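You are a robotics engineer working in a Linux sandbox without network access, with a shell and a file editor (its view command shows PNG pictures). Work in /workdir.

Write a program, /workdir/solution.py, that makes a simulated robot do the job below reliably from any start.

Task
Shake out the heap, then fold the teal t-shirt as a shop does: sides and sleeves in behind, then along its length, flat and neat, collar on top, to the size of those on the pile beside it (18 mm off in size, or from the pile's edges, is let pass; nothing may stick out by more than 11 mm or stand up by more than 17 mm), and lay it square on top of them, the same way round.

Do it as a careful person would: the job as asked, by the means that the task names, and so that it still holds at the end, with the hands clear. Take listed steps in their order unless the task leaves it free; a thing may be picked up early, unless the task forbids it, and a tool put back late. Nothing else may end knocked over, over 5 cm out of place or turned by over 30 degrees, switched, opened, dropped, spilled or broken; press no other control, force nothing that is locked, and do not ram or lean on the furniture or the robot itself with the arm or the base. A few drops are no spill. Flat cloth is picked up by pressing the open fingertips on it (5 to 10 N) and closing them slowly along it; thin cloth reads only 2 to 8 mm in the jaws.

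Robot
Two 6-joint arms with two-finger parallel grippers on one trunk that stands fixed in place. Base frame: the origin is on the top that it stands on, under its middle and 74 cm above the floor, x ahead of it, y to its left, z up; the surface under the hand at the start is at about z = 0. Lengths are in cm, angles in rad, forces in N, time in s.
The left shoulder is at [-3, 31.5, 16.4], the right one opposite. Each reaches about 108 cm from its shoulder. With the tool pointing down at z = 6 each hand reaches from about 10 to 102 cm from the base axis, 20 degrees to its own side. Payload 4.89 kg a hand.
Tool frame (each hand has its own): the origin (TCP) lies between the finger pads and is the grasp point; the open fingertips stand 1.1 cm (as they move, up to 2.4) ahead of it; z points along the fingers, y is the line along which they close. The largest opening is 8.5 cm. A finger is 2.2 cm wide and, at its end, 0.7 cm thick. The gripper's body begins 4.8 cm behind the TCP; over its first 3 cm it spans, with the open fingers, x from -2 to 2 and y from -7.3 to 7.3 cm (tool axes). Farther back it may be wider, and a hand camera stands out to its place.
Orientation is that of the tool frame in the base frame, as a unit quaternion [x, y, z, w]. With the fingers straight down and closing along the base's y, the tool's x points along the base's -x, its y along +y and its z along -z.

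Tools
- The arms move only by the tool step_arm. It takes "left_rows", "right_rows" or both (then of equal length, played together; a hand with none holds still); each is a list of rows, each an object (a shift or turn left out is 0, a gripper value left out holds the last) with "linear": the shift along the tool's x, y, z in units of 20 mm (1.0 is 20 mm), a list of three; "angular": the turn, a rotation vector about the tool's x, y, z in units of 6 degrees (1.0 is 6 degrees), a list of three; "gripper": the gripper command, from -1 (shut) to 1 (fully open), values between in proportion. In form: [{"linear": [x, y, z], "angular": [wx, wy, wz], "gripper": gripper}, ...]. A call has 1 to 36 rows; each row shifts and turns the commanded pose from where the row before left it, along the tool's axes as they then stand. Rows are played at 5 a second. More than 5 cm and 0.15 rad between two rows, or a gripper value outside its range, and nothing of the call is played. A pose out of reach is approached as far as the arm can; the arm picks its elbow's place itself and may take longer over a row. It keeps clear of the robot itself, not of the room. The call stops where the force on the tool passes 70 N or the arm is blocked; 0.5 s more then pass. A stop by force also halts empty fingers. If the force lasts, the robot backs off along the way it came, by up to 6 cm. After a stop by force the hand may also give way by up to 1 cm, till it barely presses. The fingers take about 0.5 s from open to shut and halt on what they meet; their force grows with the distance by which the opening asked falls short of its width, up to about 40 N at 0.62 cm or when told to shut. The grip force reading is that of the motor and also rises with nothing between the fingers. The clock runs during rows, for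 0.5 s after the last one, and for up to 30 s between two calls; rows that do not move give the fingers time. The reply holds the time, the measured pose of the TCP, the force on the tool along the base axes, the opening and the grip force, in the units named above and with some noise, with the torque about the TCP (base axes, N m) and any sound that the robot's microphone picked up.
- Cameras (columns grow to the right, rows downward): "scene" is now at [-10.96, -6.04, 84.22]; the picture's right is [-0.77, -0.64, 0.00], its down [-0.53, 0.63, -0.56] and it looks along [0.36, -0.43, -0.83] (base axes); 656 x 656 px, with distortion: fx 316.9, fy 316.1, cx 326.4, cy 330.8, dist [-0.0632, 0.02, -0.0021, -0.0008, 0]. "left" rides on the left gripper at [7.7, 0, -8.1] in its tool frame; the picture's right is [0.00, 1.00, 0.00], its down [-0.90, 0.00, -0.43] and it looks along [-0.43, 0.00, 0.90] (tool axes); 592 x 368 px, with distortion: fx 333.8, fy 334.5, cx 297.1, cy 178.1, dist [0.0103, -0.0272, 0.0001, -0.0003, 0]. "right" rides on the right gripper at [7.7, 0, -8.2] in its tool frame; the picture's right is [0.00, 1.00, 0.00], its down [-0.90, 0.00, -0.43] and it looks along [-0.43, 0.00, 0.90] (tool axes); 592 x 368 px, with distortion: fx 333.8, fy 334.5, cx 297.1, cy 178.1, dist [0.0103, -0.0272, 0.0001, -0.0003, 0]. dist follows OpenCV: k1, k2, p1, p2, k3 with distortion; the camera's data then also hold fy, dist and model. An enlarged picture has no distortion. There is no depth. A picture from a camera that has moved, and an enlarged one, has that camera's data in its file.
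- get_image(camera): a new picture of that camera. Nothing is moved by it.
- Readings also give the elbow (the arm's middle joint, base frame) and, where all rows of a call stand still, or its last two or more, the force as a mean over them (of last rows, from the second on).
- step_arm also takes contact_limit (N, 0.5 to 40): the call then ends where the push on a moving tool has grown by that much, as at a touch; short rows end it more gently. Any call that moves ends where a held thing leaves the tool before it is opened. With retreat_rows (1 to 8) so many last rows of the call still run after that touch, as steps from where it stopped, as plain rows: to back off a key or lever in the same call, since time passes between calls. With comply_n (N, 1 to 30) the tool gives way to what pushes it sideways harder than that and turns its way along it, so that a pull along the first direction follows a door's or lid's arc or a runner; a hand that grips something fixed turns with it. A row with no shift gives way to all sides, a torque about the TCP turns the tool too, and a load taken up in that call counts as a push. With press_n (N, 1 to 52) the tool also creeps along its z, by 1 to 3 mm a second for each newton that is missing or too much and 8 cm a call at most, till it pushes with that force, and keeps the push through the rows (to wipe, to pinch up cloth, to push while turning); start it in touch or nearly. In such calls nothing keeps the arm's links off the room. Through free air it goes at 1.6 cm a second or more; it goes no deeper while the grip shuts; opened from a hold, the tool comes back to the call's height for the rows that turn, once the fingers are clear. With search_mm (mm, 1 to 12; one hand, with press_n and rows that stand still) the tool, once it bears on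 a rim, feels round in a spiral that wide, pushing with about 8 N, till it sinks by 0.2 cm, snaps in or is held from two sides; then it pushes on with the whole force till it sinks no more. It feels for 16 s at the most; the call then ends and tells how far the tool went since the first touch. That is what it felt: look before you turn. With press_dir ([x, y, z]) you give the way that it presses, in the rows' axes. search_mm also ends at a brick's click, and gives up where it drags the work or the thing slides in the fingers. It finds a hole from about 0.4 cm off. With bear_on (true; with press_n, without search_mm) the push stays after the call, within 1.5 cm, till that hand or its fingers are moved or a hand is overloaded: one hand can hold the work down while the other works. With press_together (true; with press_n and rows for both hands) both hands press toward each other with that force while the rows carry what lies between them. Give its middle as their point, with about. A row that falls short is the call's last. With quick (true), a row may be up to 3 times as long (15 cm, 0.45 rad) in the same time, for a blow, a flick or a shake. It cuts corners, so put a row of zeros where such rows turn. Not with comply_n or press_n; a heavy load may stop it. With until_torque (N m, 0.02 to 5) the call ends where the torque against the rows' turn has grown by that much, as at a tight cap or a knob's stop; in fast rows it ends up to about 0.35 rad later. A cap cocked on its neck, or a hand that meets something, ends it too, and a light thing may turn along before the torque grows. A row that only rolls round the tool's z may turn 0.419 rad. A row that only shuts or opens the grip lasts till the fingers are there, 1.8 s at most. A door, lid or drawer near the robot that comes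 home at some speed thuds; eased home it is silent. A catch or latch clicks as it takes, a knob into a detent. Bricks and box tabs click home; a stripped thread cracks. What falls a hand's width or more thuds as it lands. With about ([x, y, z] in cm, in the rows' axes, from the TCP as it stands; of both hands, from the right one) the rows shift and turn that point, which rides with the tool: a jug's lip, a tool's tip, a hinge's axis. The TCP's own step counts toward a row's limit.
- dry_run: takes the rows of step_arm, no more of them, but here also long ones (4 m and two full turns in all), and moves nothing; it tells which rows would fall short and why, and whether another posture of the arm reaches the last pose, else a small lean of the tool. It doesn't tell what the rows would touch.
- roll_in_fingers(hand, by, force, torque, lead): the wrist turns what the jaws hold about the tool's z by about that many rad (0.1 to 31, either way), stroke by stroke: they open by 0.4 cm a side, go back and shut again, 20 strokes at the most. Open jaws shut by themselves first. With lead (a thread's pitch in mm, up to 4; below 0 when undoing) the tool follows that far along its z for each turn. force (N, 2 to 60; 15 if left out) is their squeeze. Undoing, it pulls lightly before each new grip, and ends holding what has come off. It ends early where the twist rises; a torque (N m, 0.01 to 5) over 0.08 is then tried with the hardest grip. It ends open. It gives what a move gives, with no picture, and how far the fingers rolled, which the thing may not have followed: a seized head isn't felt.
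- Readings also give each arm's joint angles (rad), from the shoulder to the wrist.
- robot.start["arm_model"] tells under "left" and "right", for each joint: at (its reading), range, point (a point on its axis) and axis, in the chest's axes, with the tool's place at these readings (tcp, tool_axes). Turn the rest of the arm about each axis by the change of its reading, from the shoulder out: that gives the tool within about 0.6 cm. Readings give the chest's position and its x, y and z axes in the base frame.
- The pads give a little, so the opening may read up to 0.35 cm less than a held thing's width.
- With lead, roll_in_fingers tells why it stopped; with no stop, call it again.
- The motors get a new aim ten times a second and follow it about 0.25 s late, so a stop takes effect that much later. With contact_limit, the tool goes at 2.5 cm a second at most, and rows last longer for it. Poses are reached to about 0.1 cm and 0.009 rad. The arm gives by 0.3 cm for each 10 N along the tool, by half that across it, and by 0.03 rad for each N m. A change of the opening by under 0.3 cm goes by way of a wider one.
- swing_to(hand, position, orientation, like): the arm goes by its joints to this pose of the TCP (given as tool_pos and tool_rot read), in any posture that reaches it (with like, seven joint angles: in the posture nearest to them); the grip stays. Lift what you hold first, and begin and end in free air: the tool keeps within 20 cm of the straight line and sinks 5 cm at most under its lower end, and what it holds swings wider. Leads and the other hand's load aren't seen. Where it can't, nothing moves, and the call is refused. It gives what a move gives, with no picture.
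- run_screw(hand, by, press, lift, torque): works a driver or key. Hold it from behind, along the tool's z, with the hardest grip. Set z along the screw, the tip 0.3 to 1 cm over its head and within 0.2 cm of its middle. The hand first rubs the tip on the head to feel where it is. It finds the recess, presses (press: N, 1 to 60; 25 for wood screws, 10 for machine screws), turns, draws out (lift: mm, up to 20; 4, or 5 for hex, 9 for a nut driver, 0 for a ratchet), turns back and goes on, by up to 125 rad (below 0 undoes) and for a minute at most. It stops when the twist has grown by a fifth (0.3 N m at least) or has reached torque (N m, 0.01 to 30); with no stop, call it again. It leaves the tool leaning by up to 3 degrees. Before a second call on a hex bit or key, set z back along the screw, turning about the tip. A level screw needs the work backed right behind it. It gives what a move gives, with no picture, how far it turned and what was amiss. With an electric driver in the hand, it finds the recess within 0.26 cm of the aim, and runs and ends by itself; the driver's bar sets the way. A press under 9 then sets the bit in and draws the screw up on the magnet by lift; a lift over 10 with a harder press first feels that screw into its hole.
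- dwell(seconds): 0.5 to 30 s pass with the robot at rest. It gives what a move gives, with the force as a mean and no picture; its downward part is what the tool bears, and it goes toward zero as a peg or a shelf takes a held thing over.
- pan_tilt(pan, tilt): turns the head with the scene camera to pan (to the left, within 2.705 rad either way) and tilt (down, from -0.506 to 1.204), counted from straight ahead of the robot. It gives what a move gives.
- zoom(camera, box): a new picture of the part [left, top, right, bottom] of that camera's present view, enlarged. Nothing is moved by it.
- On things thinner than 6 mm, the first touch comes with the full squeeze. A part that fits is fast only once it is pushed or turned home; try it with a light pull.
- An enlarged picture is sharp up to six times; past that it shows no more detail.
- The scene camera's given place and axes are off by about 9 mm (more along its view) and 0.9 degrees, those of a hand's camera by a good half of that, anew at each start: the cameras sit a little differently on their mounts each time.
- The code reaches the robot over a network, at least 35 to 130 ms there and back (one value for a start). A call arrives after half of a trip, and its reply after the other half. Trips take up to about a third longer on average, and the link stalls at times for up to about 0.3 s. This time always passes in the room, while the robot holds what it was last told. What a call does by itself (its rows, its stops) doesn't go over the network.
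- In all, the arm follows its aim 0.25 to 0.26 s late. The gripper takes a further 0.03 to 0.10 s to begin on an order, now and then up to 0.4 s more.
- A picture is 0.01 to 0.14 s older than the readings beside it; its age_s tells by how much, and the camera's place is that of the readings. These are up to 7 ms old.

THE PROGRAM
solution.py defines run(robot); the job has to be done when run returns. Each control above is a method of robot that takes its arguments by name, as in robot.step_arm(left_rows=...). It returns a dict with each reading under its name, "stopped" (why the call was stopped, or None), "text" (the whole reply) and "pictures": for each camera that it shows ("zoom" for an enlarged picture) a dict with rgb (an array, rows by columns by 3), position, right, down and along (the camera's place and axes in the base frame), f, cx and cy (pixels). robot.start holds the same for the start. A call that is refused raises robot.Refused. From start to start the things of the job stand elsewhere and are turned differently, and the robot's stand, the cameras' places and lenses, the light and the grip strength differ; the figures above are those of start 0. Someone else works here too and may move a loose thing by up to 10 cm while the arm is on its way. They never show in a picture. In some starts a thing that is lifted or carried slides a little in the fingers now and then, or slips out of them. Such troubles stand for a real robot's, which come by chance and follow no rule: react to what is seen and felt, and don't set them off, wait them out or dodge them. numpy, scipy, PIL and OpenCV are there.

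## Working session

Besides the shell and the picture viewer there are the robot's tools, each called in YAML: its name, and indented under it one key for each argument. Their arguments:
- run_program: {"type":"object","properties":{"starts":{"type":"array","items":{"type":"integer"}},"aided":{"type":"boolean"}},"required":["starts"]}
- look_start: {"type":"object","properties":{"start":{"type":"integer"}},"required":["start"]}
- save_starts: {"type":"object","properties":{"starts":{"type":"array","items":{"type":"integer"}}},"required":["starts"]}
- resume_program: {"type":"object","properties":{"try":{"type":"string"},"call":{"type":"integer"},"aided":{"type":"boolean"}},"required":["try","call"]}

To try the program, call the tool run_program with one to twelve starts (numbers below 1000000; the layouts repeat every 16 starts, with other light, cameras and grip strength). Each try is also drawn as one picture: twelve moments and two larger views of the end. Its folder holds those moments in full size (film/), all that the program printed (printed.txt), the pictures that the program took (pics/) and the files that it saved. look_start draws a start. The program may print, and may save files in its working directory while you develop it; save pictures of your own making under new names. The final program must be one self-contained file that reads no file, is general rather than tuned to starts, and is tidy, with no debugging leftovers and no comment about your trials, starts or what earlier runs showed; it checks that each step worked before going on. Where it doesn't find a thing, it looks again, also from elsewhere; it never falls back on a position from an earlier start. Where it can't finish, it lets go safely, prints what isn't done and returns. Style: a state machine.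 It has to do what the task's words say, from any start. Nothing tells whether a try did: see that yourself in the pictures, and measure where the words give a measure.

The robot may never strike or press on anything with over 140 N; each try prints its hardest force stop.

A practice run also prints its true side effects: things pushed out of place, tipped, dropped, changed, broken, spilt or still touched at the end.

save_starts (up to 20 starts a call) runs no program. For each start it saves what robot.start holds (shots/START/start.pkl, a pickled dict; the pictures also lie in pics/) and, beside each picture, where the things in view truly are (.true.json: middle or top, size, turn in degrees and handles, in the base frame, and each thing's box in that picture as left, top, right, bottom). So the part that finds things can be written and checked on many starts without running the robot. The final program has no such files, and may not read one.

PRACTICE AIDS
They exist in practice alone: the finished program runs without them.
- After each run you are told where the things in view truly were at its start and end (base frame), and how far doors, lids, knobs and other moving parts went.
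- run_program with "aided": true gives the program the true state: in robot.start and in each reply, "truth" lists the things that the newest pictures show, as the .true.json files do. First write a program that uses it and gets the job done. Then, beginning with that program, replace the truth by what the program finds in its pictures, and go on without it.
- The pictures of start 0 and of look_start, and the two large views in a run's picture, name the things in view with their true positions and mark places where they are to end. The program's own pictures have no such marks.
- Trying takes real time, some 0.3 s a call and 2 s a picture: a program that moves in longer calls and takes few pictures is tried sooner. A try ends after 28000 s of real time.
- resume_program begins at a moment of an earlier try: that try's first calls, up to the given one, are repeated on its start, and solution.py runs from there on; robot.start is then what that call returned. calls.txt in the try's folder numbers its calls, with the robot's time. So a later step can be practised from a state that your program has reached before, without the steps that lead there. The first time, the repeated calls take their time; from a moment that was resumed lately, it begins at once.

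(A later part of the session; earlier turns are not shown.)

```bash
cd /workdir; sed -n 315,338p dev/p3_job.py; cat dev/p1_see.py
```

```text
        pairs = handle_pairs(shirt, lie if misfit < 0.7 else None, flat if flat_misfit < 1.25 else None)
        for name, *pair in pairs:
            if all(pair) and self.hangs[-MOST_IN_A_ROW[name]:] != [name] * MOST_IN_A_ROW[name]:
                left, right = sorted(pair, key=lambda spot: -spot[0][1])
                if self.take_pair(shirt, name, left, right) or self.take_pair(shirt, name, right, left):
                    return self.spread
        spots = [spot for _, *pair in pairs for spot in pair if spot]
        if misfit < 0.7 and not spots:
            normal = turned(X, lie[3])
            self.holder = self.take_one(shirt, [(shirt.reach(shirt.centre, -normal, 0 * X), -normal)], 3.0)
            self.by_corner = False
            return self.shake_out
        away = 180 + self.random.uniform(-50, 50)
        spots += [shirt.tip(toward(away + more)) for more in (0, 45, -45, 90, -90)]
        self.holder, self.by_corner = self.take_one(shirt, spots, 3.0), True
        return self.shake_out

    def take_pair(self, shirt, name, left, right):
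        """Pinches two handles, if the hands can get at them this way round."""
        worker = self.worker
        turn, apart = nearest(90 - heading(left[0] - right[0]), 0), np.linalg.norm(left[0] - right[0])
        grips = {h: worker.grip_for(h, *spot, later=turn) for h, spot in zip(HANDS, (left, right))}
        if abs(turn) > 115 or apart < 18 or self.pile.beyond(np.array([left[0], right[0]])).min() < 3:
            return False


# -------------------------------------------------------------------- seeing

WOOD = np.array([0.24, -0.42])


def project(picture, points):
    ray = points - picture["position"]
    depth = ray @ picture["along"]
    seen = depth > 0.5 * np.linalg.norm(ray, axis=-1)
    x, y = (ray @ picture[axis] / np.where(seen, depth, 1e3) for axis in ("right", "down"))
    if picture.get("dist") is not None:
        k1, k2, p1, p2, k3 = picture["dist"]
        r = x * x + y * y
        scale = 1 + k1 * r + k2 * r ** 2 + k3 * r ** 3
        x, y = (x * scale + 2 * p1 * x * y + p2 * (r + 2 * x * x),
                y * scale + 2 * p2 * x * y + p1 * (r + 2 * y * y))
    pixels = np.stack([picture["f"] * x + picture["cx"], picture.get("fy", picture["f"]) * y + picture["cy"]], -1)
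    return np.where(seen[..., None], pixels, -9).astype(np.float32)


class Plan:
    """A level grid onto which pictures are redrawn as if seen from straight above."""

    def __init__(self, low, high, cell):
        self.low, self.cell = np.array(low, float), cell
        self.xy = np.stack(np.meshgrid(*(np.arange(a, b, cell) for a, b in zip(low, high)), indexing="ij"), -1)

    @classmethod
    def around(cls, xy, radius, cell):
        return cls(np.subtract(xy, radius), np.add(xy, radius + 1e-6), cell)

    def view(self, picture, z):
        pixels = project(picture, np.dstack([self.xy, np.full(self.xy.shape[:2], z)]))
        return cv2.remap(picture["rgb"], pixels[..., 0], pixels[..., 1], cv2.INTER_LINEAR)

    def sample(self, field, xy):
        return ndimage.map_coordinates(field, np.moveaxis((xy - self.low) / self.cell, -1, 0), order=1, mode="nearest")

    def distance(self, mask):
        """Distance to the mask's outline, below zero inside it."""
        inside, outside = (cv2.distanceTransform(m.astype(np.uint8), cv2.DIST_L2, cv2.DIST_MASK_PRECISE)
                           for m in (mask, ~mask))
        return np.clip(np.where(mask, 0.5 - inside, outside - 0.5) * self.cell, -99, 99)


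def chroma(rgb, cast=(0.0, 0.0)):
    """Red and blue against green, on a log scale, and the green itself."""
    red, green, blue = np.moveaxis(cv2.GaussianBlur(rgb.astype(np.float32), (0, 0), 0.8) + 2, -1, 0)
    return np.log(red / green) - cast[0], np.log(blue / green) - cast[1], green


def colour_cast(picture):
    """How far this camera's colours are off, judged by the wood in front of the robot."""
    red, blue, _ = chroma(Plan((15, -40), (54, 40), 0.5).view(picture, 0))
    wood = (red > 0.06) & (red < 0.42) & (blue < -0.2)
    return np.array([np.median(red[wood]), np.median(blue[wood])]) - WOOD if wood.sum() > 200 else np.zeros(2)


def morph(mask, operation, size):
    return cv2.morphologyEx(mask.astype(np.uint8), operation, np.ones((size, size), np.uint8)) > 0


def main_parts(mask):
    labels, count = ndimage.label(morph(mask, cv2.MORPH_OPEN, 3))
    sizes = np.bincount(labels.ravel())[1:]
    return np.isin(labels, 1 + np.flatnonzero(sizes > 0.08 * sizes.max())) if count else labels > 0


def colours(rgb, cast):
    """Masks of the teal shirt, of the yellow print on its front, of the pile's orange top and of bare wood."""
    red, blue, green = chroma(rgb, cast)
    teal = morph(main_parts((red + blue < -0.46) & (red < -0.3)), cv2.MORPH_DILATE, 5) & (red < -0.15)
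    yellow = np.zeros_like(teal)
    if teal.any():
        bright = green > 1.18 * np.median(green[teal])
        labels, _ = ndimage.label(morph(bright & (blue < -0.64) & (red > -0.05) & (red < 0.38), cv2.MORPH_OPEN, 3))
        yellow = np.isin(labels, labels[morph(teal, cv2.MORPH_DILATE, 7) & (labels > 0)])
        teal = ndimage.binary_fill_holes(morph(teal | yellow, cv2.MORPH_CLOSE, 5))
    orange = (red > 0.38) & (red - blue > 0.96) & ~teal
    if orange.any():
        orange = main_parts(orange & (red > np.percentile(red[orange], 70) - 0.14))
    return teal, yellow, ndimage.binary_fill_holes(orange), (red > 0.1) & (blue < -0.22) & ~teal & ~orange


class Patch:
    """What a picture shows of a thing, in plan. Its edge is the part of its outline that nothing hides."""

    def __init__(self, plan, mask, ground):
        self.plan, self.mask = plan, mask
        self.points = plan.xy[mask]
        self.area = len(self.points) * plan.cell ** 2
        self.centre = self.points.mean(0)
        self.outside = plan.distance(mask)
        self.off_ground = plan.distance(ground)
        contours = cv2.findContours(mask.astype(np.uint8), cv2.RETR_EXTERNAL, cv2.CHAIN_APPROX_NONE)[0]
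        self.outline = np.vstack(contours)[:, 0, ::-1] * plan.cell + plan.low
        self.edge = self.outline[plan.sample(self.off_ground, self.outline) < 0.9]
        self.shown = len(self.edge) / len(self.outline)
        self.front = None

    def reach(self, origin, d, offset):
        """The outline's farthest point along d, on the line that passes the origin at that offset."""
        across = unit(offset) if np.any(offset) else left_of(d)
        near = self.outline[abs((self.outline - origin - offset) @ across) < 1.1]
        if not len(near):
            raise Setback("the shirt is not where it was laid")
        return origin + offset + d * ((near - origin) @ d).max()

    def tip(self, d):
        """The outline's farthest point along d, and the way that it points."""
        along = self.outline @ d
        farthest = self.outline[along.argmax()]
        tip = self.outline[(along > along.max() - 0.4) & (np.linalg.norm(self.outline - farthest, axis=1) < 3)].mean(0)
        return tip, unit(tip - self.points[np.linalg.norm(self.points - tip, axis=1) < 6].mean(0))

    def corners(self):
        """Tips all round, with the share of their surroundings that the thing covers."""
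        tips = [self.tip(toward(angle)) for angle in range(0, 360, 15)]
        return [(xy, out, (np.linalg.norm(self.points - xy, axis=1) < 5).sum() * self.plan.cell ** 2 / (25 * np.pi))
                for xy, out in tips]

    def side(self, origin, out, axis, span):
        """A line through the outline on that side: its distance at the origin, its slope and the worst bulge."""
        stations = np.arange(*span, 1.5)
        distances = np.array([(self.reach(origin, out, axis * v) - origin) @ out for v in stations])
        undented = distances > np.percentile(distances, 70) - 2.2
        stations, distances = stations[undented], distances[undented]
        slope, distance = np.polyfit(stations, distances, 1)
        return distance, slope, (distances - distance - slope * stations).max()


def see_shirt(picture, plan, z=0.5):
    teal, yellow, orange, wood = colours(plan.view(picture, z), picture["cast"])
    if teal.sum() * plan.cell ** 2 < 8:
        return None
    shirt = Patch(plan, teal, wood | orange)
    if yellow.sum() * plan.cell ** 2 > 1.5:
        shirt.front = plan.xy[yellow].mean(0)
    return shirt


def see_pile(picture, plan, z):
    _, _, orange, wood = colours(plan.view(picture, z), picture["cast"])
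    return Patch(plan, orange, wood) if orange.sum() * plan.cell ** 2 > 25 else None


def table_end(picture, origin, d, farthest):
    """How far from the origin the wood ends along d, or the farthest if it goes on."""
    steps = np.arange(0, farthest, 0.25)
    xy = origin + steps[:, None, None] * d + np.arange(-14, 14, 0.5)[:, None] * left_of(d)
    pixels = project(picture, np.dstack([xy, np.zeros(xy.shape[:2])]))
    red, blue, _ = chroma(cv2.remap(picture["rgb"], pixels[..., 0], pixels[..., 1], cv2.INTER_LINEAR), picture["cast"])
    wood = ((red - blue > 0.54) & (red > 0.12)).mean(1) > 0.12
    ends = np.flatnonzero(morph(wood[:, None], cv2.MORPH_OPEN, 7))
    return steps[ends[-1]] if len(ends) else 0.0


class Box:
    """The rectangle that a folded piece fills; bulge tells how far anything sticks out of its sides."""

    def __init__(self, centre, axis, width, length, bulge=0.0):
        self.centre, self.axis, self.width, self.length, self.bulge = centre, axis, width, length, bulge

    @classmethod
    def fit(cls, patch, axis):
        """The rectangle whose axis lies nearest to the given one; a corner of the patch may be hidden."""
        def gaps(angle):
            outline = turned(patch.outline, -np.radians(angle))
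            return np.minimum(abs(outline - np.percentile(outline, (4, 96), axis=0)[:, None]).min((0, 2)), 1).sum()

        centre, axis = patch.centre, toward(nearest(min(range(90), key=gaps), heading(axis), 90))
        for _ in range(2):
            along, across = (patch.outline - centre) @ axis, (patch.outline - centre) @ left_of(axis)
            first, last = np.percentile(along, (1, 99))
            centre, length = centre + axis * (first + last) / 2, last - first
            left, right = (patch.side(centre, s * left_of(axis), axis, (-0.36 * length, 0.36 * length)) for s in (1, -1))
            bulge = max(across.max() - left[0], -across.min() - right[0])
            centre = centre + left_of(axis) * (left[0] - right[0]) / 2
            axis = unit(axis + left_of(axis) * (left[1] - right[1]) / 2)
        return cls(centre, axis, left[0] + right[0], length, bulge)

    @classmethod
    def mean(cls, boxes):
        parts = [np.mean([getattr(b, name) for b in boxes], 0) for name in ("centre", "axis", "width", "length", "bulge")]
        return cls(parts[0], unit(parts[1]), *parts[2:])

    def grown(self, rim):
        return Box(self.centre, self.axis, self.width + 2 * rim, self.length + 2 * rim, self.bulge)

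    def moved(self, centre, axis):
        return Box(np.asarray(centre, float), axis, self.width, self.length)

    def beyond(self, xy):
        """How far points lie outside the rectangle; below zero inside it."""
        offset = xy - self.centre
        return np.maximum(abs(offset @ self.axis) - self.length / 2, abs(offset @ left_of(self.axis)) - self.width / 2)

    def corners(self):
        return np.array([self.centre + (a * self.length * self.axis + b * self.width * left_of(self.axis)) / 2
                         for a in (1, -1) for b in (1, -1)])

    def __str__(self):
        return "%.1f x %.1f at (%.1f, %.1f) heading %.0f, bulge %.1f" % (
            self.width, self.length, *self.centre, heading(self.axis), self.bulge)


def collar_score(picture, box, z):
    """How much more the seams of a collar show at the box's forward end than at the other; above 1 if it is there."""
    plan = Plan.around(box.centre, 18, 0.15)
    shade = np.log(chroma(plan.view(picture, z))[2])
    seams = np.minimum(abs(cv2.GaussianBlur(shade, (0, 0), 1.5) - cv2.GaussianBlur(shade, (0, 0), 5)), 0.04)
    along, across = (plan.xy - box.centre) @ box.axis, (plan.xy - box.centre) @ left_of(box.axis)
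    ahead, behind = (seams[(abs(s * along - box.length / 2 + 5.5) < 3) & (abs(across) < 5)].mean() for s in (1, -1))
    return ahead / behind


# A t-shirt's outline about its middle: across, and from the hem toward the collar.
HEM, ARMPIT, CUFF_LOW, CUFF_TOP, NECK = np.array([[17.6, -23.9], [17.6, 5.4], [21.4, 4.6], [26.6, 14.2], [5.8, 24.2]])
HALF_OUTLINE = np.array([HEM, ARMPIT, CUFF_LOW, CUFF_TOP, NECK])
PATTERN = np.vstack([HALF_OUTLINE, [[0, 23.5]], HALF_OUTLINE[::-1] * (-1, 1)])
PATTERN_RIM = np.vstack([np.linspace(a, b, max(1, round(np.linalg.norm(b - a) / 3)), endpoint=False)
                         for a, b in zip(PATTERN, np.roll(PATTERN, -1, 0))])
PATTERN_PLAN = Plan.around((0, 0), 70, 0.2)
PATTERN_DISTANCE = PATTERN_PLAN.distance(cv2.fillPoly(
    np.zeros(PATTERN_PLAN.xy.shape[:2], np.uint8),
    [np.round((PATTERN - PATTERN_PLAN.low)[:, ::-1] / PATTERN_PLAN.cell).astype(np.int32)], 1) > 0)
PRINT = np.array([[0, 7.0]])
ROLL = 0.8
# Places to hold it by: the corner, the point on the edge beside it, and the way out of the cloth there.
HANDLES = {
    "hem": (HEM, HEM - 1.9 * X, -Y),
    "side": (HEM, HEM + 2 * Y, X),
    "cuff": (CUFF_TOP, CUFF_TOP + 2 * unit(CUFF_LOW - CUFF_TOP), unit(CUFF_TOP - NECK)),
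}


def laid(lie, uv):
    """Where pattern points come to lie, and how far they are on the unfolded side of the fold.

    A lie is x, y, turn (rad), the fold's normal (rad) and the fold's distance from the origin.
    """
    lie = np.asarray(lie)[..., None, :]
    normal = turned(X, lie[..., 3])
    xy = turned(uv, lie[..., 2]) + lie[..., :2]
    depth = (xy * normal).sum(-1) - lie[..., 4]
    return xy - 2 * np.minimum(depth, 0)[..., None] * normal, depth


def layers(lie, xy):
    """Distances of table points from the part that lies as it is, from the part folded over, and from the fold."""
    lie = np.asarray(lie)[..., None, :]
    normal = turned(X, lie[..., 3])
    depth = (xy * normal).sum(-1) - lie[..., 4]
    kept, folded = (PATTERN_PLAN.sample(PATTERN_DISTANCE, turned(p - lie[..., :2], -lie[..., 2]))
                    for p in (xy, xy - 2 * depth[..., None] * normal))
    return kept, folded, depth


def misfits(lie, shirt, edge):
    kept, folded, depth = layers(lie, edge)
    rim, rim_depth = laid(lie, PATTERN_RIM)
    in_view = (shirt.plan.sample(shirt.off_ground, rim) < 1.5) & (abs(rim_depth) > 1.5)
    parts = [np.maximum(np.minimum(kept, folded), ROLL - depth),
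             np.maximum(shirt.plan.sample(shirt.outside, rim), 0) * in_view]
    if shirt.front is not None:
        stray = np.linalg.norm(laid(lie, PRINT)[0] - shirt.front, axis=-1)
        parts.append(np.repeat(np.maximum(stray - 4.5, 0), len(edge) // 8, -1))
    return np.concatenate(parts, -1)


def fit_lies(shirt):
    """The flat lie and the once-folded lie that explain the outline best, each with its misfit."""
    edge = shirt.edge[np.linspace(0, len(shirt.edge) - 1, 110).astype(int)]
    turns = np.radians(np.arange(0, 360, 12))

    def cost(lie, points):
        return np.mean(np.sqrt(1 + np.minimum(misfits(lie, shirt, points) ** 2, 64)) - 1, -1)

    def refined(lie, free):
        steps = np.diag([0.1, 0.1, 0.004, 0.002, 0.1])[:free]

        def slopes(x):
            ahead, behind = (misfits(np.r_[x, lie[free:]] + s * steps, shirt, edge) for s in (1, -1))
            return ((ahead - behind) / (2 * steps.sum(1)[:, None])).T

        x = optimize.least_squares(lambda x: misfits(np.r_[x, lie[free:]], shirt, edge), lie[:free], slopes,
                                   loss="soft_l1", x_scale=[1, 1, 0.04, 0.04, 1][:free], max_nfev=25).x
        return cost(np.r_[x, lie[free:]], edge), np.r_[x, lie[free:]]

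    def best(guesses, count, free):
        chosen = []
        for lie in guesses[np.argsort(cost(guesses, edge[::3]))[:60]]:
            if len(chosen) < count and all(abs(nearest(lie[2] - c[2], 0, 2 * np.pi)) > 0.3 for c in chosen):
                chosen.append(lie)
        return [refined(lie, free) for lie in chosen]

    flat = best(np.array([[*shirt.centre, turn, 0, -200] for turn in turns]), 2, 3)
    folded = []
    hull = cv2.approxPolyDP(cv2.convexHull(shirt.outline.astype(np.float32)), 1.2, True)[:, 0].astype(float)
    for a, b in sorted(zip(hull, np.roll(hull, -1, 0)), key=lambda ends: -np.linalg.norm(ends[1] - ends[0]))[:3]:
        along = unit(b - a)
        normal = left_of(along) * np.sign(left_of(along) @ (shirt.centre - a))
        foot = a + along * (along @ (shirt.centre - a))
        folded += best(np.array([[*(foot + along * i + normal * j), turn, np.radians(heading(normal)), normal @ a - ROLL]
                                 for i in range(-9, 10, 3) for j in range(0, 25, 3) for turn in turns]), 4, 5)
    return [min(fits, key=lambda fit: fit[0]) for fits in (flat, folded)]


def body_frame(shirt, lie):
    """Middle of a flat shirt and the way to its collar, going by the body alone, since sleeves lie as they like."""
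    def distances(x, points):
        return PATTERN_PLAN.sample(PATTERN_DISTANCE, turned(points - x[:2], -x[2]))

    x = lie[:3]
    for _ in range(3):
        u, v = turned(shirt.edge - x[:2], -x[2]).T
        body = shirt.edge[((v > -19) & (v < 3)) | ((abs(v) > 17) & (abs(u) < 14))]
        x = optimize.least_squares(distances, x, "3-point", loss="soft_l1", f_scale=0.3, x_scale=[1, 1, 0.05],
                                   args=(body,)).x
    return x[:2], turned(Y, x[2])


def find_handle(shirt, lie, name, mirror, inset=0.0):
    """The point on the outline at a handle and the way out there; None if other cloth lies over or under it."""
    corner, point, out = (np.multiply(v, (mirror, 1)) for v in HANDLES[name])
    point = point + inset * unit(point - corner)
    (corner, point, inner, deep), depth = laid(lie, np.array([corner, point, point - out, point - 4 * out]))
    if abs(depth[1]) < 7:
        along = left_of(turned(X, lie[3]))
        tip, out = shirt.tip(along * np.sign(along @ (point - shirt.centre)))
        return (tip, out) if np.linalg.norm(tip - point) < 9 else None
    kept, folded, _ = layers(lie, np.array([point, deep]))
    near = shirt.outline[np.linalg.norm(shirt.outline - point, axis=1) < (3 if inset else 6.5)]
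    if (folded if depth[1] > 0 else kept).min() < 0.5 or len(near) < 8:
        return None
    out = unit(point - inner)
    if not inset:
        point = point + near[(near @ unit(out + unit(corner - point))).argmax()] - corner
    ahead = near[abs((near - point) @ left_of(out)) < 0.8]
    return point + out * ((ahead - point) @ out).max(initial=0), out


def hem_direction(shirt):
    """The way to an end of the outline that is as wide and as square as a hem; None if there is no such end."""
    rim = np.array([(0, u) for u in range(-15, 16, 3)] + [(-v, s * HEM[0]) for s in (1, -1) for v in range(3, 22, 3)])

    def misfit(angle):
        along, across = turned(shirt.outline, -np.radians(angle)).T
        near = across[along > along.max() - 8]
        middle = np.array([along.max() - 0.4, (near.max() + near.min()) / 2])
        return abs(shirt.plan.sample(shirt.outside, turned(middle + rim, np.radians(angle)))).mean()

    angle = min(range(0, 360, 2), key=misfit)
    return toward(angle) if misfit(angle) < 0.9 else None


def hem_handles(shirt, d):
    """Handles beside the two corners at the outline's end toward d; none unless these are a hem's width apart."""
    corners = [shirt.tip(unit(d + 0.7 * s * left_of(d)))[0] for s in (1, -1)]
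    if not 24 < np.linalg.norm(corners[0] - corners[1]) < 39:
        return []
    handles = []
    for corner, other in zip(corners, corners[::-1]):
        ring = shirt.outline[abs(np.linalg.norm(shirt.outline - corner, axis=1) - 7) < 0.5]
        along = unit(ring[(ring @ unit(other - corner)).argmax()] - corner)
        out = left_of(along) * np.sign(left_of(along) @ d)
        near = shirt.outline[np.linalg.norm(shirt.outline - corner, axis=1) < 4]
        point = corner + 1.9 * along
        handles.append((point + out * ((near - point) @ out)[abs((near - point) @ along) < 0.8].max(initial=0), out))
    return handles


def handle_pairs(shirt, lie, rough_lie):
    """Named pairs of handles to hang the shirt by, the most promising first; a covered handle is None."""
    if rough_lie is not None:
        d = -turned(Y, rough_lie[2])
    else:
        d = hem_direction(shirt) if lie is None else None
    end = [] if d is None else hem_handles(shirt, d)
    if lie is None:
        return [("hem", *end)] if end else []
    hem, side, cuff = ([find_handle(shirt, lie, name, mirror) for mirror in (1, -1)] for name in ("hem", "side", "cuff"))
    beside = [spot or find_handle(shirt, lie, "hem", mirror, 3.5) or find_handle(shirt, lie, "hem", mirror, 7)
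              for spot, mirror in zip(hem, (1, -1))]
    sides = sorted(zip(side, cuff), key=lambda pair: sum(spot[0][0] for spot in pair if spot))
    return [("hem", *hem), ("hem", *(end or [None])), ("cuff", *cuff), *(("side", *pair) for pair in sides), ("hem", *beside)]
```

```bash
cd /workdir; cat dev/dbg.py dev/e13.py dev/t8.py; cat dev/m9.py | head -80
```

```text
# ---- development aids
import time, pickle, sys, builtins
np.set_printoptions(precision=2, suppress=True, linewidth=200)
_D=dict(log=None,n=0,t0=time.time(),calls=0)
def log(*a):
    if _D['log'] is None: _D['log']=open('log.txt','w')
    builtins.print(*a,file=_D['log'],flush=True)
def print(*a): builtins.print(*a); log('>>',*a)
def note(*a): log('  -',*[('%.2f'%x if isinstance(x,(float,np.floating)) else x) for x in a])
_call=Arms.call
def _logged(s,name,**k):
    o=_call(s,name,**k); _D['calls']+=1
    fr=sys._getframe(1); names=[]
    while fr and len(names)<2:
        if fr.f_code.co_name not in('go','picture','<lambda>','<dictcomp>','<listcomp>','snap','_pic'): names.append(fr.f_code.co_name)
        fr=fr.f_back
    tag='<'.join(names); f=lambda v:' '.join('%.1f'%x for x in v); r=s.reading; _D['tag']=names[0]; _D['truth']=o.get('truth')
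    if name not in('get_image','zoom'):
        log('#%d'%_D['calls'],tag,'t',r['time_s'],'r%.0f'%(time.time()-_D['t0']),*[f"| {f(s.measured(h)[:3])} F {f(r[h+'_force'])} o{r[h+'_opening']} g{r[h+'_grip_force']:.0f}" for h in HANDS if name!='step_arm' or h+'_rows' in k])
        for l in o['text'].split('\n'):
            if not l.startswith(('left_','right_','chest','head','time','left joints allow','right joints allow')) and l.strip(): log('    !',l[:220])
    return o
Arms.call=_logged
_picture=Arms.picture
def _pic(s,camera,box=None):
    p=_picture(s,camera,box); _D['n']+=1; nm='%03d_%s_%s'%(_D['n'],_D.pop('name',_D['tag']).replace('picture_from_',''),camera[0])
    cv2.imwrite(nm+'.jpg',p['rgb'][...,::-1]); pickle.dump({**p,'truth':_D['truth'],'call':_D['calls'],'read':{a:v for a,v in s.reading.items() if a not in('pictures','arm_model')}},open(nm+'.pkl','wb'))
    log('   pic',nm,'#%d'%_D['calls']); return p
Arms.picture=_pic
def snap(arms,name,camera,box=None):
    _D['name']=name; return arms.picture(camera,box)
_jrun=Job.run
def _run(s):
    _D['job']=s; return _jrun(s)
Job.run=_run
_insp=Job.inspect
def inspect(s):
    return s.give_up if s.worker.reading['time_s']>_D.get('cap',300) else _insp(s)
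Job.inspect=inspect
MOST_VISITS['recover']=8
def tlog(tag):
    for t in _D.get('truth') or []: log('  T',tag,t['name'][:12],*[str(t[k]).replace(' ','') for k in t if k not in('name','box')])
_hold=Worker.check_hold
def _h(s):
    f=sys._getframe(1)
    if 'stack' in (f.f_code.co_name,f.f_back.f_code.co_name): snap(s,'stack_'+f.f_code.co_name,'scene',HANG_VIEW if f.f_code.co_name=='stack' else OVERVIEW)
    return _hold(s)
Worker.check_hold=_h
_meas=Job.measure
def _m(s,*a):
    r=_meas(s,*a); tlog('measure'); return r
Job.measure=_m
_fp=Job.folded_piece
def _f(s):
    try: return _fp(s)
    finally: tlog('piece')
Job.folded_piece=_f

# ---- experiment aids
_D['cap']=400
def profile(j,xy,z,name):
    w=j.worker; h='left'; d=toward(90)
    w.fast({h:pose(np.array(xy)+17*d,z+16,90,45*d)},{h:OPEN}).go(); snap(w,name,h); w.park()
_op=Job.on_pile
def on_pile(s):
    profile(s,s.pile.centre,4,'profile'); return _op(s)
Job.on_pile=on_pile
_fin=Job.finish
def finish(s):
    snap(s.worker,'end',s.pile_hand); tlog('end'); return _fin(s)
Job.finish=finish
# plan views of the stack with the pile's true outline: t8.py out RUN starts...
import sys,glob,pickle,os; sys.path.insert(0,'/workdir'); sys.path.insert(0,'/workdir/dev'); os.chdir('/tmp')
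from solution import *
from mont import mont
ims=[];lab=[]
for s in sys.argv[3:]:
    d='/workdir/runs/%s_start%s/'%(sys.argv[2],s)
    for pf in sorted(glob.glob(d+'*profile_l.pkl')):
      n=int(os.path.basename(pf)[:3]); row=[]
      for k in (1,2):
        p=pickle.load(open(glob.glob(d+'%03d_*.pkl'%(n+k))[0],'rb')); T=[t for t in p['truth'] if 'orange' in t['name']][0]
        c=np.array(T['centre'][:2]); a=np.radians(T['yaw']+90)
        plan=Plan.around((0,0),16,0.08); plan.xy=turned(plan.xy,a)+c
        im=np.ascontiguousarray(plan.view(p,5.2)[::-1,::-1,::-1]); im=np.clip(im*(120/np.median(im[150:250,150:250,1])),0,255).astype(np.uint8)
        px=lambda x,y:(int((16-y)/.08),int((16-x)/.08))
        cv2.rectangle(im,px(12.2,10.75),px(-12.2,-10.75),(0,0,255),1); cv2.rectangle(im,px(14,12.55),px(-14,-12.55),(255,0,0),1)
        row.append(im)
      for r,im in enumerate(row): ims.append(im); lab.append('%s %d'%(s,r))
mont(ims,'/workdir/pics/%s.png'%sys.argv[1],4,400,labels=lab)
import os,sys; os.makedirs('/tmp/mk'+sys.argv[1],exist_ok=True); os.chdir('/tmp/mk'+sys.argv[1]); os.system('rm -f *.jpg *.pkl')
exec(open('/workdir/dev/mock.py').read()); exec(open('/workdir/solution.py').read())
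exec(open('/workdir/dev/arm.py').read(),G:={})
CASES={'a':dict(heap=(37,-28),pile=(17.6,-60.3,8),wall=72,side=-80),'b':dict(heap=(26,0),pile=(-1.7,-21.5,5),wall=62,side=-51.3),'c':dict(heap=(27,-42),pile=(11,-76,-17),wall=66,side=-95),'d':dict(heap=(29,-26),pile=(23,-64,-6),wall=66,side=-83)}
W=dict(CASES[sys.argv[1]]); W['pile']=np.array(W['pile'],float); W.update(z=2,planet=None,front=[True,False],hang=False)
t=np.linspace(0,2*np.pi,30,endpoint=False); blob=np.c_[10*np.cos(t),10*np.sin(t)]; blob[22]*=1.4; W['shirt']=[blob+W['heap']]
def rect(c,a,w,l): return np.array([c+turned(np.array([i*l/2,j*w/2]),np.radians(a)) for i,j in((1,1),(1,-1),(-1,-1),(-1,1))])
def lie(q):
    P=np.vstack([np.linspace(a,b,20,endpoint=False) for a,b in zip(PATTERN,np.roll(PATTERN,-1,0))]); w,d=laid(np.array(q,float),P); n=turned(X,q[3])
    raw=turned(P,q[2])+q[:2]; return [raw-np.minimum(d,0)[:,None]*n, w-np.maximum(d,0)[:,None]*n]
ref=pickle.load(open('/workdir/runs/017_start13/001_flat_s.pkl','rb')); st=dict(pickle.load(open('/workdir/shots/0/start.pkl','rb')),text='',stopped=None)
full=pickle.load(open('/workdir/runs/007_start13/01_start.pkl','rb'))
def pics(cam,box):
    if cam=='scene': p={k:v for k,v in (ref if box else full).items() if k not in('truth','read')}; p['dist']=None; H,Wd=p['rgb'].shape[:2]
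    else:
        x,R=M.P[cam]; p=dict(position=x+R@[7.7,0,-8.15],right=R@[0,1,0],down=R@[-.903,0,-.43],along=R@[-.43,0,.903],f=334.,cx=297.,cy=178.); H,Wd=368,592
    u,v=np.meshgrid(np.arange(Wd),np.arange(H)); d=((u-p['cx'])/p['f'])[...,None]*p['right']+((v-p['cy'])/p.get('fy',p['f']))[...,None]*p['down']+p['along']
    P=p['position']+d*(-p['position'][2]/np.minimum(d[...,2],-1e-3))[...,None]
    im=np.empty((H,Wd,3),np.uint8); im[:]=(170,150,116); im[(P[...,0]<W['wall'])&(P[...,1]>W['side'])&(P[...,1]<75)]=(190,150,98)
    def fill(poly,z,c):
        if len(poly)<9: poly=np.vstack([np.linspace(a,b,20,endpoint=False) for a,b in zip(poly,np.roll(poly,-1,0))])
        Q=np.c_[poly,np.full(len(poly),z)]-p['position']; zz=np.maximum(Q@p['along'],2)
        uv=np.c_[p['f']*(Q@p['right'])/zz+p['cx'],p.get('fy',p['f'])*(Q@p['down'])/zz+p['cy']]
        uv=uv[Q@p['along']>2]
        if len(uv)>2: cv2.fillPoly(im,[np.round(uv*16).astype(np.int32)],c,shift=4)
    c,a=W['pile'][:2],W['pile'][2]; fill(rect(c,a,21,23.7),3.1,(185,108,50)); fill(rect(c+7*toward(a),a,8,0.6),4.1,(150,88,40))
    for poly in W['shirt']: fill(poly,W['z'],(66,110,98))
    if W['planet'] is not None and not(box and box[1]==20): fill(blob*.25+W['planet'],W['z'],(200,165,60))
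    if box and box[1]==20 and W['hang']: fill(blob*.25+W['shirt'][0].mean(0),W['z'],(200,165,60))
    return dict(p,rgb=im)
M=Mock(st,pics); _out=M.out; Q={'left':G['L'].at.copy(),'right':G['Rr'].at.copy()}; done=[0]
def out():
    worst={}
    for T in M.trace[done[0]:]:
        pts={}
        for A in(G['L'],G['Rr']):
            x,R=T[A.h]; q,e=A.ik(x,R,Q[A.h],25); Q[A.h]=q; _,_,P,Ax=A.fk(q); g=3.9+3.4*M.o[A.h+'_opening']/8.5 if 0 else 6.4+.9*M.o[A.h+'_opening']/8.5
            n=Ax[1]*np.sign(Ax[1]@(P[5]-P[0])); hv=lambda p:p-n*(n@(p-P[0]))
            balls=[(hv(P[2])+13.8*n,6.5),(hv(P[2]),7),(hv(P[3]),5),(P[5],5),(x-18*R[:,2],4.5),(x+R@[7.7,0,-8.2],2),(x+R@[0,g-1,-7],1),(x+R@[0,1-g,-7],1)]
            bad={'ik':0.3-e,'wall':min(W['wall']+2-b[0]-r for b,r in balls)-.5,'side':min(b[1]-r-W['side']+2 for b,r in balls)-1.5,'q6':(3.0-abs(q[5]))*57,'cam':x[2]+(R@[7.7,0,-8.2])[2]-6.5,'rad':np.linalg.norm(P[5][:2]-P[0][:2])-22.5}
            for k,v in bad.items():
                if v<0 and v<worst.get((A.h,k),(0,))[0]: worst[A.h,k]=(round(v,1),x.round(0))
            seg=lambda a,b,r,nm:[(a+(b-a)*t,r,nm) for t in np.linspace(0,1,7)]
            sh=np.r_[P[0][:2],16.3]; pts[A.h]=seg(sh,sh+14*n,6.3,'hous')+seg(sh+13.8*n,hv(P[2])+13.8*n,5.5,'upper')+seg(hv(P[2]),hv(P[3]),4.5,'fore')+seg(P[5],x-9*R[:,2],4.3,'wrist')+seg(x-9*R[:,2],x,2,'fing')+[(balls[5][0],2.3,'cam'),(*balls[6],'kn'),(*balls[7],'kn')]
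            mast=seg(np.array([-1,0,0.]),np.array([-6,0,60.]),4,'mast')+seg(np.array([-1,0,12.]),np.array([4,0,12.]),3,'plate')
            v=min((np.linalg.norm(a-b)-r-s_-.5,m,k) for a,r,m in pts[A.h][21:] for b,s_,k in mast+pts[A.h][:14])
            if v[0]<0 and v[0]<worst.get((A.h,'self'),(0,))[0]: worst[A.h,'self']=(round(v[0],1),v[1:],x.round(0))
        Lp,Rp=(np.array([np.r_[a,r] for a,r,_ in pts[h]]) for h in HANDS); D=np.linalg.norm(Lp[:,None,:3]-Rp[:,:3],axis=-1)-Lp[:,3:]-Rp[:,3]-1; i,j=np.unravel_index(D.argmin(),D.shape)
        if D.min()<worst.get(('both','gap'),(0,))[0]: worst['both','gap']=(round(D.min(),1),pts['left'][i][2],pts['right'][j][2],T['left'][0].round(0),T['right'][0].round(0))
    for k,v in worst.items(): log('XX',_D.get('state'),*k,*v)
    done[0]=len(M.trace)
    for h in Q: M.o[h+'_joint angles']=list(np.insert(Q[h],2,0))
    return _out()
M.out=out; _step=M.step_arm
def step(contact_limit=None,**k):
    if contact_limit:
        n=len(k.get('left_rows') or k['right_rows']); keep=3 if 'left_rows' not in k else int(n*.55)
        k={a:v[:keep] for a,v in k.items()}
    return _step(**k)
M.step_arm=step
def after(cls,name,f):
    g=getattr(cls,name)
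    def h(s,*a,**k):
        _D['state']=name; r=g(s,*a,**k); f(s,*a); return r
    h.__name__=name; setattr(cls,name,h)
def line(s):
    sd=SIDE[s.holder]; y=s.worker.at[s.holder][1]; W.update(z=.5,shirt=[np.array([[36,y],[44,y-sd*28],[37,y-sd*44],[28,y-sd*30]])])
after(Job,'shake_out',line)
def ahead(s,y,w,drop,hem):
    far=s.worker.wall
    if hem: W.update(planet=None,shirt=lie([min(58,far-9)+3.5-23.9,0,np.pi/2,0,-200]))
    elif s.hangs[-1]=='corners': dx=min(53,far-11)-53; W['shirt']=lie([49.1+dx,y,.95,-3.12,-53.24-dx])
    else: dx=min(53,far-11)-54; W['shirt']=lie([41.9+dx,y,4.66,3.08,-54.27-dx]); W['hang']=True
after(Job,'lay_ahead',ahead)
def across(s,drop): x=min(36,s.worker.wall-26.5); W.update(shirt=lie([x,6.5,0,0,-200]),planet=np.array([x,13.5]),hang=False)
after(Job,'lay_across',across)
after(Job,'slide_pile',lambda s,g:W.update(pile=np.array([*g,0])))
_rel=Worker.release
def rel(s,*a):
    _rel(s,*a); J=_D['job']; nm=[f for f in(sys._getframe(1).f_code.co_name,)][0]
```

```bash
cd /workdir; cp -r dev dev_030; for d in dev_019 dev_020 dev_021 dev_023; do echo == $d; grep -A1 -E 'def (stack|fold_length|fold_onto|lay_on|carry|turn_over)' $d/p3_job.py | grep -v '^--'; done; ls runs | sed 's/_start.*//' | uniq -c | tr '\n' ' '; sed -n 80,140p dev/m9.py
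```

```text
== dev_019
    def fold_length(self):
        """Folds the hem up to the shoulders."""
    def stack(self):
        """Lifts the folded shirt by its open end and turns it over onto the pile, collar up."""
== dev_020
    def fold_length(self):
        """Folds the hem up to the shoulders."""
    def stack(self):
        """Lifts the folded shirt by its open end and turns it over onto the pile, collar up."""
== dev_021
    def fold_length(self):
        """Folds the hem up to the shoulders."""
    def stack(self):
        """Lifts the folded shirt by its open end and turns it over onto the pile, collar up."""
== dev_023
    def fold_length(self):
        """Folds the hem up to the shoulders."""
    def stack(self):
        """Lifts the folded shirt by its fold and turns it over onto the pile, collar up."""
      1 002       1 003       1 004       6 005       4 006       4 007       1 008       1 009       1 010       1 011       2 012       2 013       1 014       1 015       2 016       1 017       1 018       4 019       6 020      12 021       1 022      12 023       8 024       6 025       8 026       8 027       8 028      12 029      12 030     _rel(s,*a); J=_D['job']; nm=[f for f in(sys._getframe(1).f_code.co_name,)][0]
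    if nm=='fold_side':
        P=np.vstack([np.linspace(a,b,20,endpoint=False) for a,b in zip(PATTERN,np.roll(PATTERN,-1,0))]); W.setdefault('c',J.centre.copy()); P=turned(P,np.pi/2)+W['c']
        P[:,1]=np.maximum(P[:,1],-11)
        if W.get('one'): P[:,1]=np.minimum(P[:,1],10.6)
        W.update(shirt=[P],one=True,z=.8)
    if nm=='fold_length': P=W['shirt'][0].copy(); P[:,0]=np.minimum(P[:,0],W['c'][0]+1.3); W.update(shirt=[P],z=1.3)
    if nm.startswith('stack'): W.update(shirt=[rect(W['pile'][:2],0,21.2,24.3)],z=5.3,planet=W['pile'][:2]-[5,0])
Worker.release=rel
def pushed(s,hand,a,b,an):
    W['pile'][:2]+=b-a; W.update(shirt=[rect(W['pile'][:2],0,21.2,24.3)],planet=W['pile'][:2]-[5,0])
after(Worker,'push',pushed)
for n in('survey','pick_up','take_far_corner','spread','inspect','fold_first_side','fold_second_side','fold_length','fetch_pile','stack','check_stack','clear_table','change_hands'): after(Job,n,lambda *a:0)
builtins.print,_p=(lambda *a,**k:_p(*a,**k) if k else None),builtins.print
MOST_VISITS.update(recover=1,spread=5)
try: run(M)
finally: _p(''.join(l for l in open('log.txt') if l.startswith(('>>','XX','  - flat','  - spread'))))
```

```bash
cd /workdir; for s in 60 61 62 63 64 66 67 68 71 154 155; do echo == $s; grep -E 'table ends|strip:|folded shirt:|on the pile:|first fold' runs/030_start$s/log.txt | cut -c4-120; done
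```

```text
== 60
  table ends at x 72.5 and y -97.2
  first fold -0.0 from its line, slope 0.014, bulge 0.3
  strip: 20.5 x 48.6 at (39.3, 4.2) heading -177, bulge 0.3
  strip: 20.9 x 46.9 at (39.3, 4.1) heading -177, bulge 0.4
  folded shirt: 21.2 x 24.9 at (27.0, 3.8) heading -176, bulge 0.3
  folded shirt: 21.2 x 25.0 at (27.0, 3.8) heading -176, bulge 0.3
  on the pile: 22.8 x 25.6 at (40.6, -19.0) heading -0, bulge 0.6; 1.7 off in size, 2.6 from the edges
  on the pile: 22.8 x 25.5 at (40.4, -19.4) heading 0, bulge 1.2; 1.7 off in size, 2.9 from the edges
== 61
  table ends at x 72.4 and y -79.8
  first fold 0.4 from its line, slope 0.003, bulge 0.1
  first fold -0.3 from its line, slope 0.017, bulge 0.1
  strip: 21.2 x 48.9 at (39.4, -1.4) heading -172, bulge 0.3
  folded shirt: 21.0 x 25.0 at (26.3, -3.3) heading -171, bulge 0.3
  folded shirt: 21.0 x 25.0 at (26.3, -3.3) heading -171, bulge 0.3
  on the pile: 22.5 x 25.0 at (39.2, -28.5) heading 2, bulge 0.8; 1.6 off in size, 1.8 from the edges
  on the pile: 22.2 x 24.9 at (39.2, -28.6) heading 1, bulge 0.5; 1.3 off in size, 1.2 from the edges
== 62
  table ends at x 73.6 and y -92.2
  first fold 0.2 from its line, slope -0.010, bulge 0.3
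  strip: 20.2 x 48.7 at (38.6, 0.8) heading 179, bulge 0.6
  folded shirt: 20.9 x 26.4 at (24.5, 1.0) heading -176, bulge 0.3
  folded shirt: 21.0 x 26.3 at (24.5, 1.0) heading -177, bulge 0.3
  on the pile: 22.3 x 25.1 at (38.4, -21.9) heading 1, bulge 0.7; 1.4 off in size, 2.1 from the edges
  on the pile: 22.2 x 25.2 at (38.3, -22.2) heading 0, bulge 0.5; 1.2 off in size, 1.7 from the edges
== 63
  table ends at x 72.9 and y -91.5
== 64
  table ends at x 72.9 and y -91.8
  first fold 0.0 from its line, slope -0.038, bulge 0.3
  strip: 19.7 x 49.2 at (41.0, 0.2) heading -179, bulge 0.2
  folded shirt: 19.9 x 26.1 at (26.0, 0.1) heading -176, bulge 0.6
  folded shirt: 19.8 x 26.0 at (26.0, 0.1) heading -176, bulge 0.6
  on the pile: 21.2 x 24.8 at (37.5, -23.1) heading 3, bulge 0.6; 0.7 off in size, 1.2 from the edges
  on the pile: 21.1 x 24.8 at (37.4, -23.3) heading 3, bulge 0.6; 0.7 off in size, 1.2 from the edges
== 66
  table ends at x 72.8 and y -85.0
  first fold -0.5 from its line, slope 0.043, bulge 0.6
  strip: 20.4 x 49.3 at (40.1, 0.3) heading -175, bulge 0.6
  folded shirt: 19.7 x 26.2 at (25.3, -0.4) heading -176, bulge 0.5
  folded shirt: 19.7 x 26.3 at (25.3, -0.4) heading -176, bulge 0.4
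  on the pile: 21.8 x 25.4 at (38.9, -24.6) heading 0, bulge 0.6; 1.3 off in size, 1.1 from the edges
  on the pile: 21.7 x 25.5 at (38.9, -24.6) heading 0, bulge 0.5; 1.4 off in size, 1.2 from the edges
== 67
  table ends at x 73.1 and y -80.0
  first fold 0.0 from its line, slope -0.066, bulge 0.4
  strip: 20.0 x 49.1 at (38.9, 1.3) heading 174, bulge 0.4
  folded shirt: 20.4 x 26.2 at (25.2, 2.8) heading 174, bulge 0.2
  folded shirt: 20.4 x 26.2 at (25.2, 2.8) heading 174, bulge 0.2
  on the pile: 21.1 x 24.4 at (38.6, -20.8) heading 2, bulge 0.6; 0.8 off in size, 1.5 from the edges
  on the pile: 21.0 x 24.5 at (38.6, -20.9) heading 1, bulge 0.5; 0.9 off in size, 1.3 from the edges
== 68
  table ends at x 67.6 and y -95.2
  first fold 0.5 from its line, slope -0.006, bulge 0.3
  strip: 19.9 x 48.1 at (34.3, 2.2) heading -180, bulge 0.2
  folded shirt: 20.9 x 28.0 at (19.2, 3.2) heading 175, bulge 0.4
== 71
  table ends at x 72.4 and y -90.8
  first fold 0.1 from its line, slope -0.003, bulge 0.5
  strip: 19.6 x 48.0 at (40.0, 0.6) heading 179, bulge 0.4
  folded shirt: 20.5 x 25.1 at (27.0, 1.4) heading 176, bulge 0.3
  folded shirt: 20.4 x 25.1 at (27.0, 1.3) heading 176, bulge 0.3
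  on the pile: 21.7 x 24.9 at (38.3, -23.5) heading 3, bulge 1.0; 1.2 off in size, 1.5 from the edges
  on the pile: 21.7 x 24.9 at (38.3, -23.4) heading 2, bulge 1.0; 1.2 off in size, 1.5 from the edges
== 154
  table ends at x 62.6 and y -51.5
== 155
  table ends at x 63.0 and y -51.0
```

```bash
cd /workdir; ls runs/030_start154/*.jpg | head -12; ls runs/030_start61/*.jpg | tail -22; cat dev/ov.py
```

```text
runs/030_start154/001_survey_l.jpg
runs/030_start154/002_survey_r.jpg
runs/030_start154/003_views_s.jpg
runs/030_start154/004_side_view_r.jpg
runs/030_start154/005_above_r.jpg
runs/030_start154/006_above_r.jpg
runs/030_start154/007_views_s.jpg
runs/030_start154/008_above_l.jpg
runs/030_start154/009_aim_l.jpg
runs/030_start154/010_overview_s.jpg
runs/030_start154/011_aim_r.jpg
runs/030_start154/012_overview_s.jpg
runs/030_start61/046_aim_r.jpg
runs/030_start61/047_aim_l.jpg
runs/030_start61/048_aim_r.jpg
runs/030_start61/049_overview_s.jpg
runs/030_start61/050_above_r.jpg
runs/030_start61/051_above_r.jpg
runs/030_start61/052_above_r.jpg
runs/030_start61/053_overview_s.jpg
runs/030_start61/054_aim_l.jpg
runs/030_start61/055_aim_r.jpg
runs/030_start61/056_stack_pinch_s.jpg
runs/030_start61/057_stack_stack_s.jpg
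runs/030_start61/058_stack_release_s.jpg
runs/030_start61/059_profile_l.jpg
runs/030_start61/060_above_r.jpg
runs/030_start61/061_above_r.jpg
runs/030_start61/062_profile_l.jpg
runs/030_start61/063_above_r.jpg
runs/030_start61/064_above_r.jpg
runs/030_start61/065_above_r.jpg
runs/030_start61/066_above_r.jpg
runs/030_start61/067_end_r.jpg
# ov.py out x0 x1 y0 y1 res z cols files...
import sys,pickle,numpy as np,cv2
exec(open('/workdir/dev/p0_head.py').read()); exec(open('/workdir/dev/p1_see.py').read())
sys.path.insert(0,'/workdir/dev'); from mont import mont
def ortho(p,x0,x1,y0,y1,res,z):
    P=Plan((x0,y0),(x1,y1),res); im=P.view(p,z)[::-1,::-1,::-1].copy(); im=np.clip(255*(im/255.)**(1/1.3),0,255).astype(np.uint8)
    for x in range(int(np.ceil(x0/5))*5,int(x1),5):
        for y in range(int(np.ceil(y0/5))*5,int(y1),5): cv2.circle(im,(int((y1-y)/res),int((x1-x)/res)),1,(255,255,255) if x%10 or y%10 else (0,0,255),-1)
    return im
if __name__=='__main__':
    a=list(map(float,sys.argv[2:8])); F=sys.argv[9:]; ims=[ortho(pickle.load(open(f,'rb')),*a) for f in F]
    mont(ims,'/workdir/pics/%s.png'%sys.argv[1],int(sys.argv[8]),ims[0].shape[1],labels=[f.split('/')[-2][:3]+f.split('start')[-1][:-4] for f in F])
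```

```bash
cd /workdir; python3 dev/ov.py m -12 30 -55 25 0.11 0 2 runs/030_start154/004_side_view_r.pkl runs/030_start154/005_above_r.pkl runs/030_start154/006_above_r.pkl runs/030_start154/003_views_s.pkl
```

```text
(no output)
```

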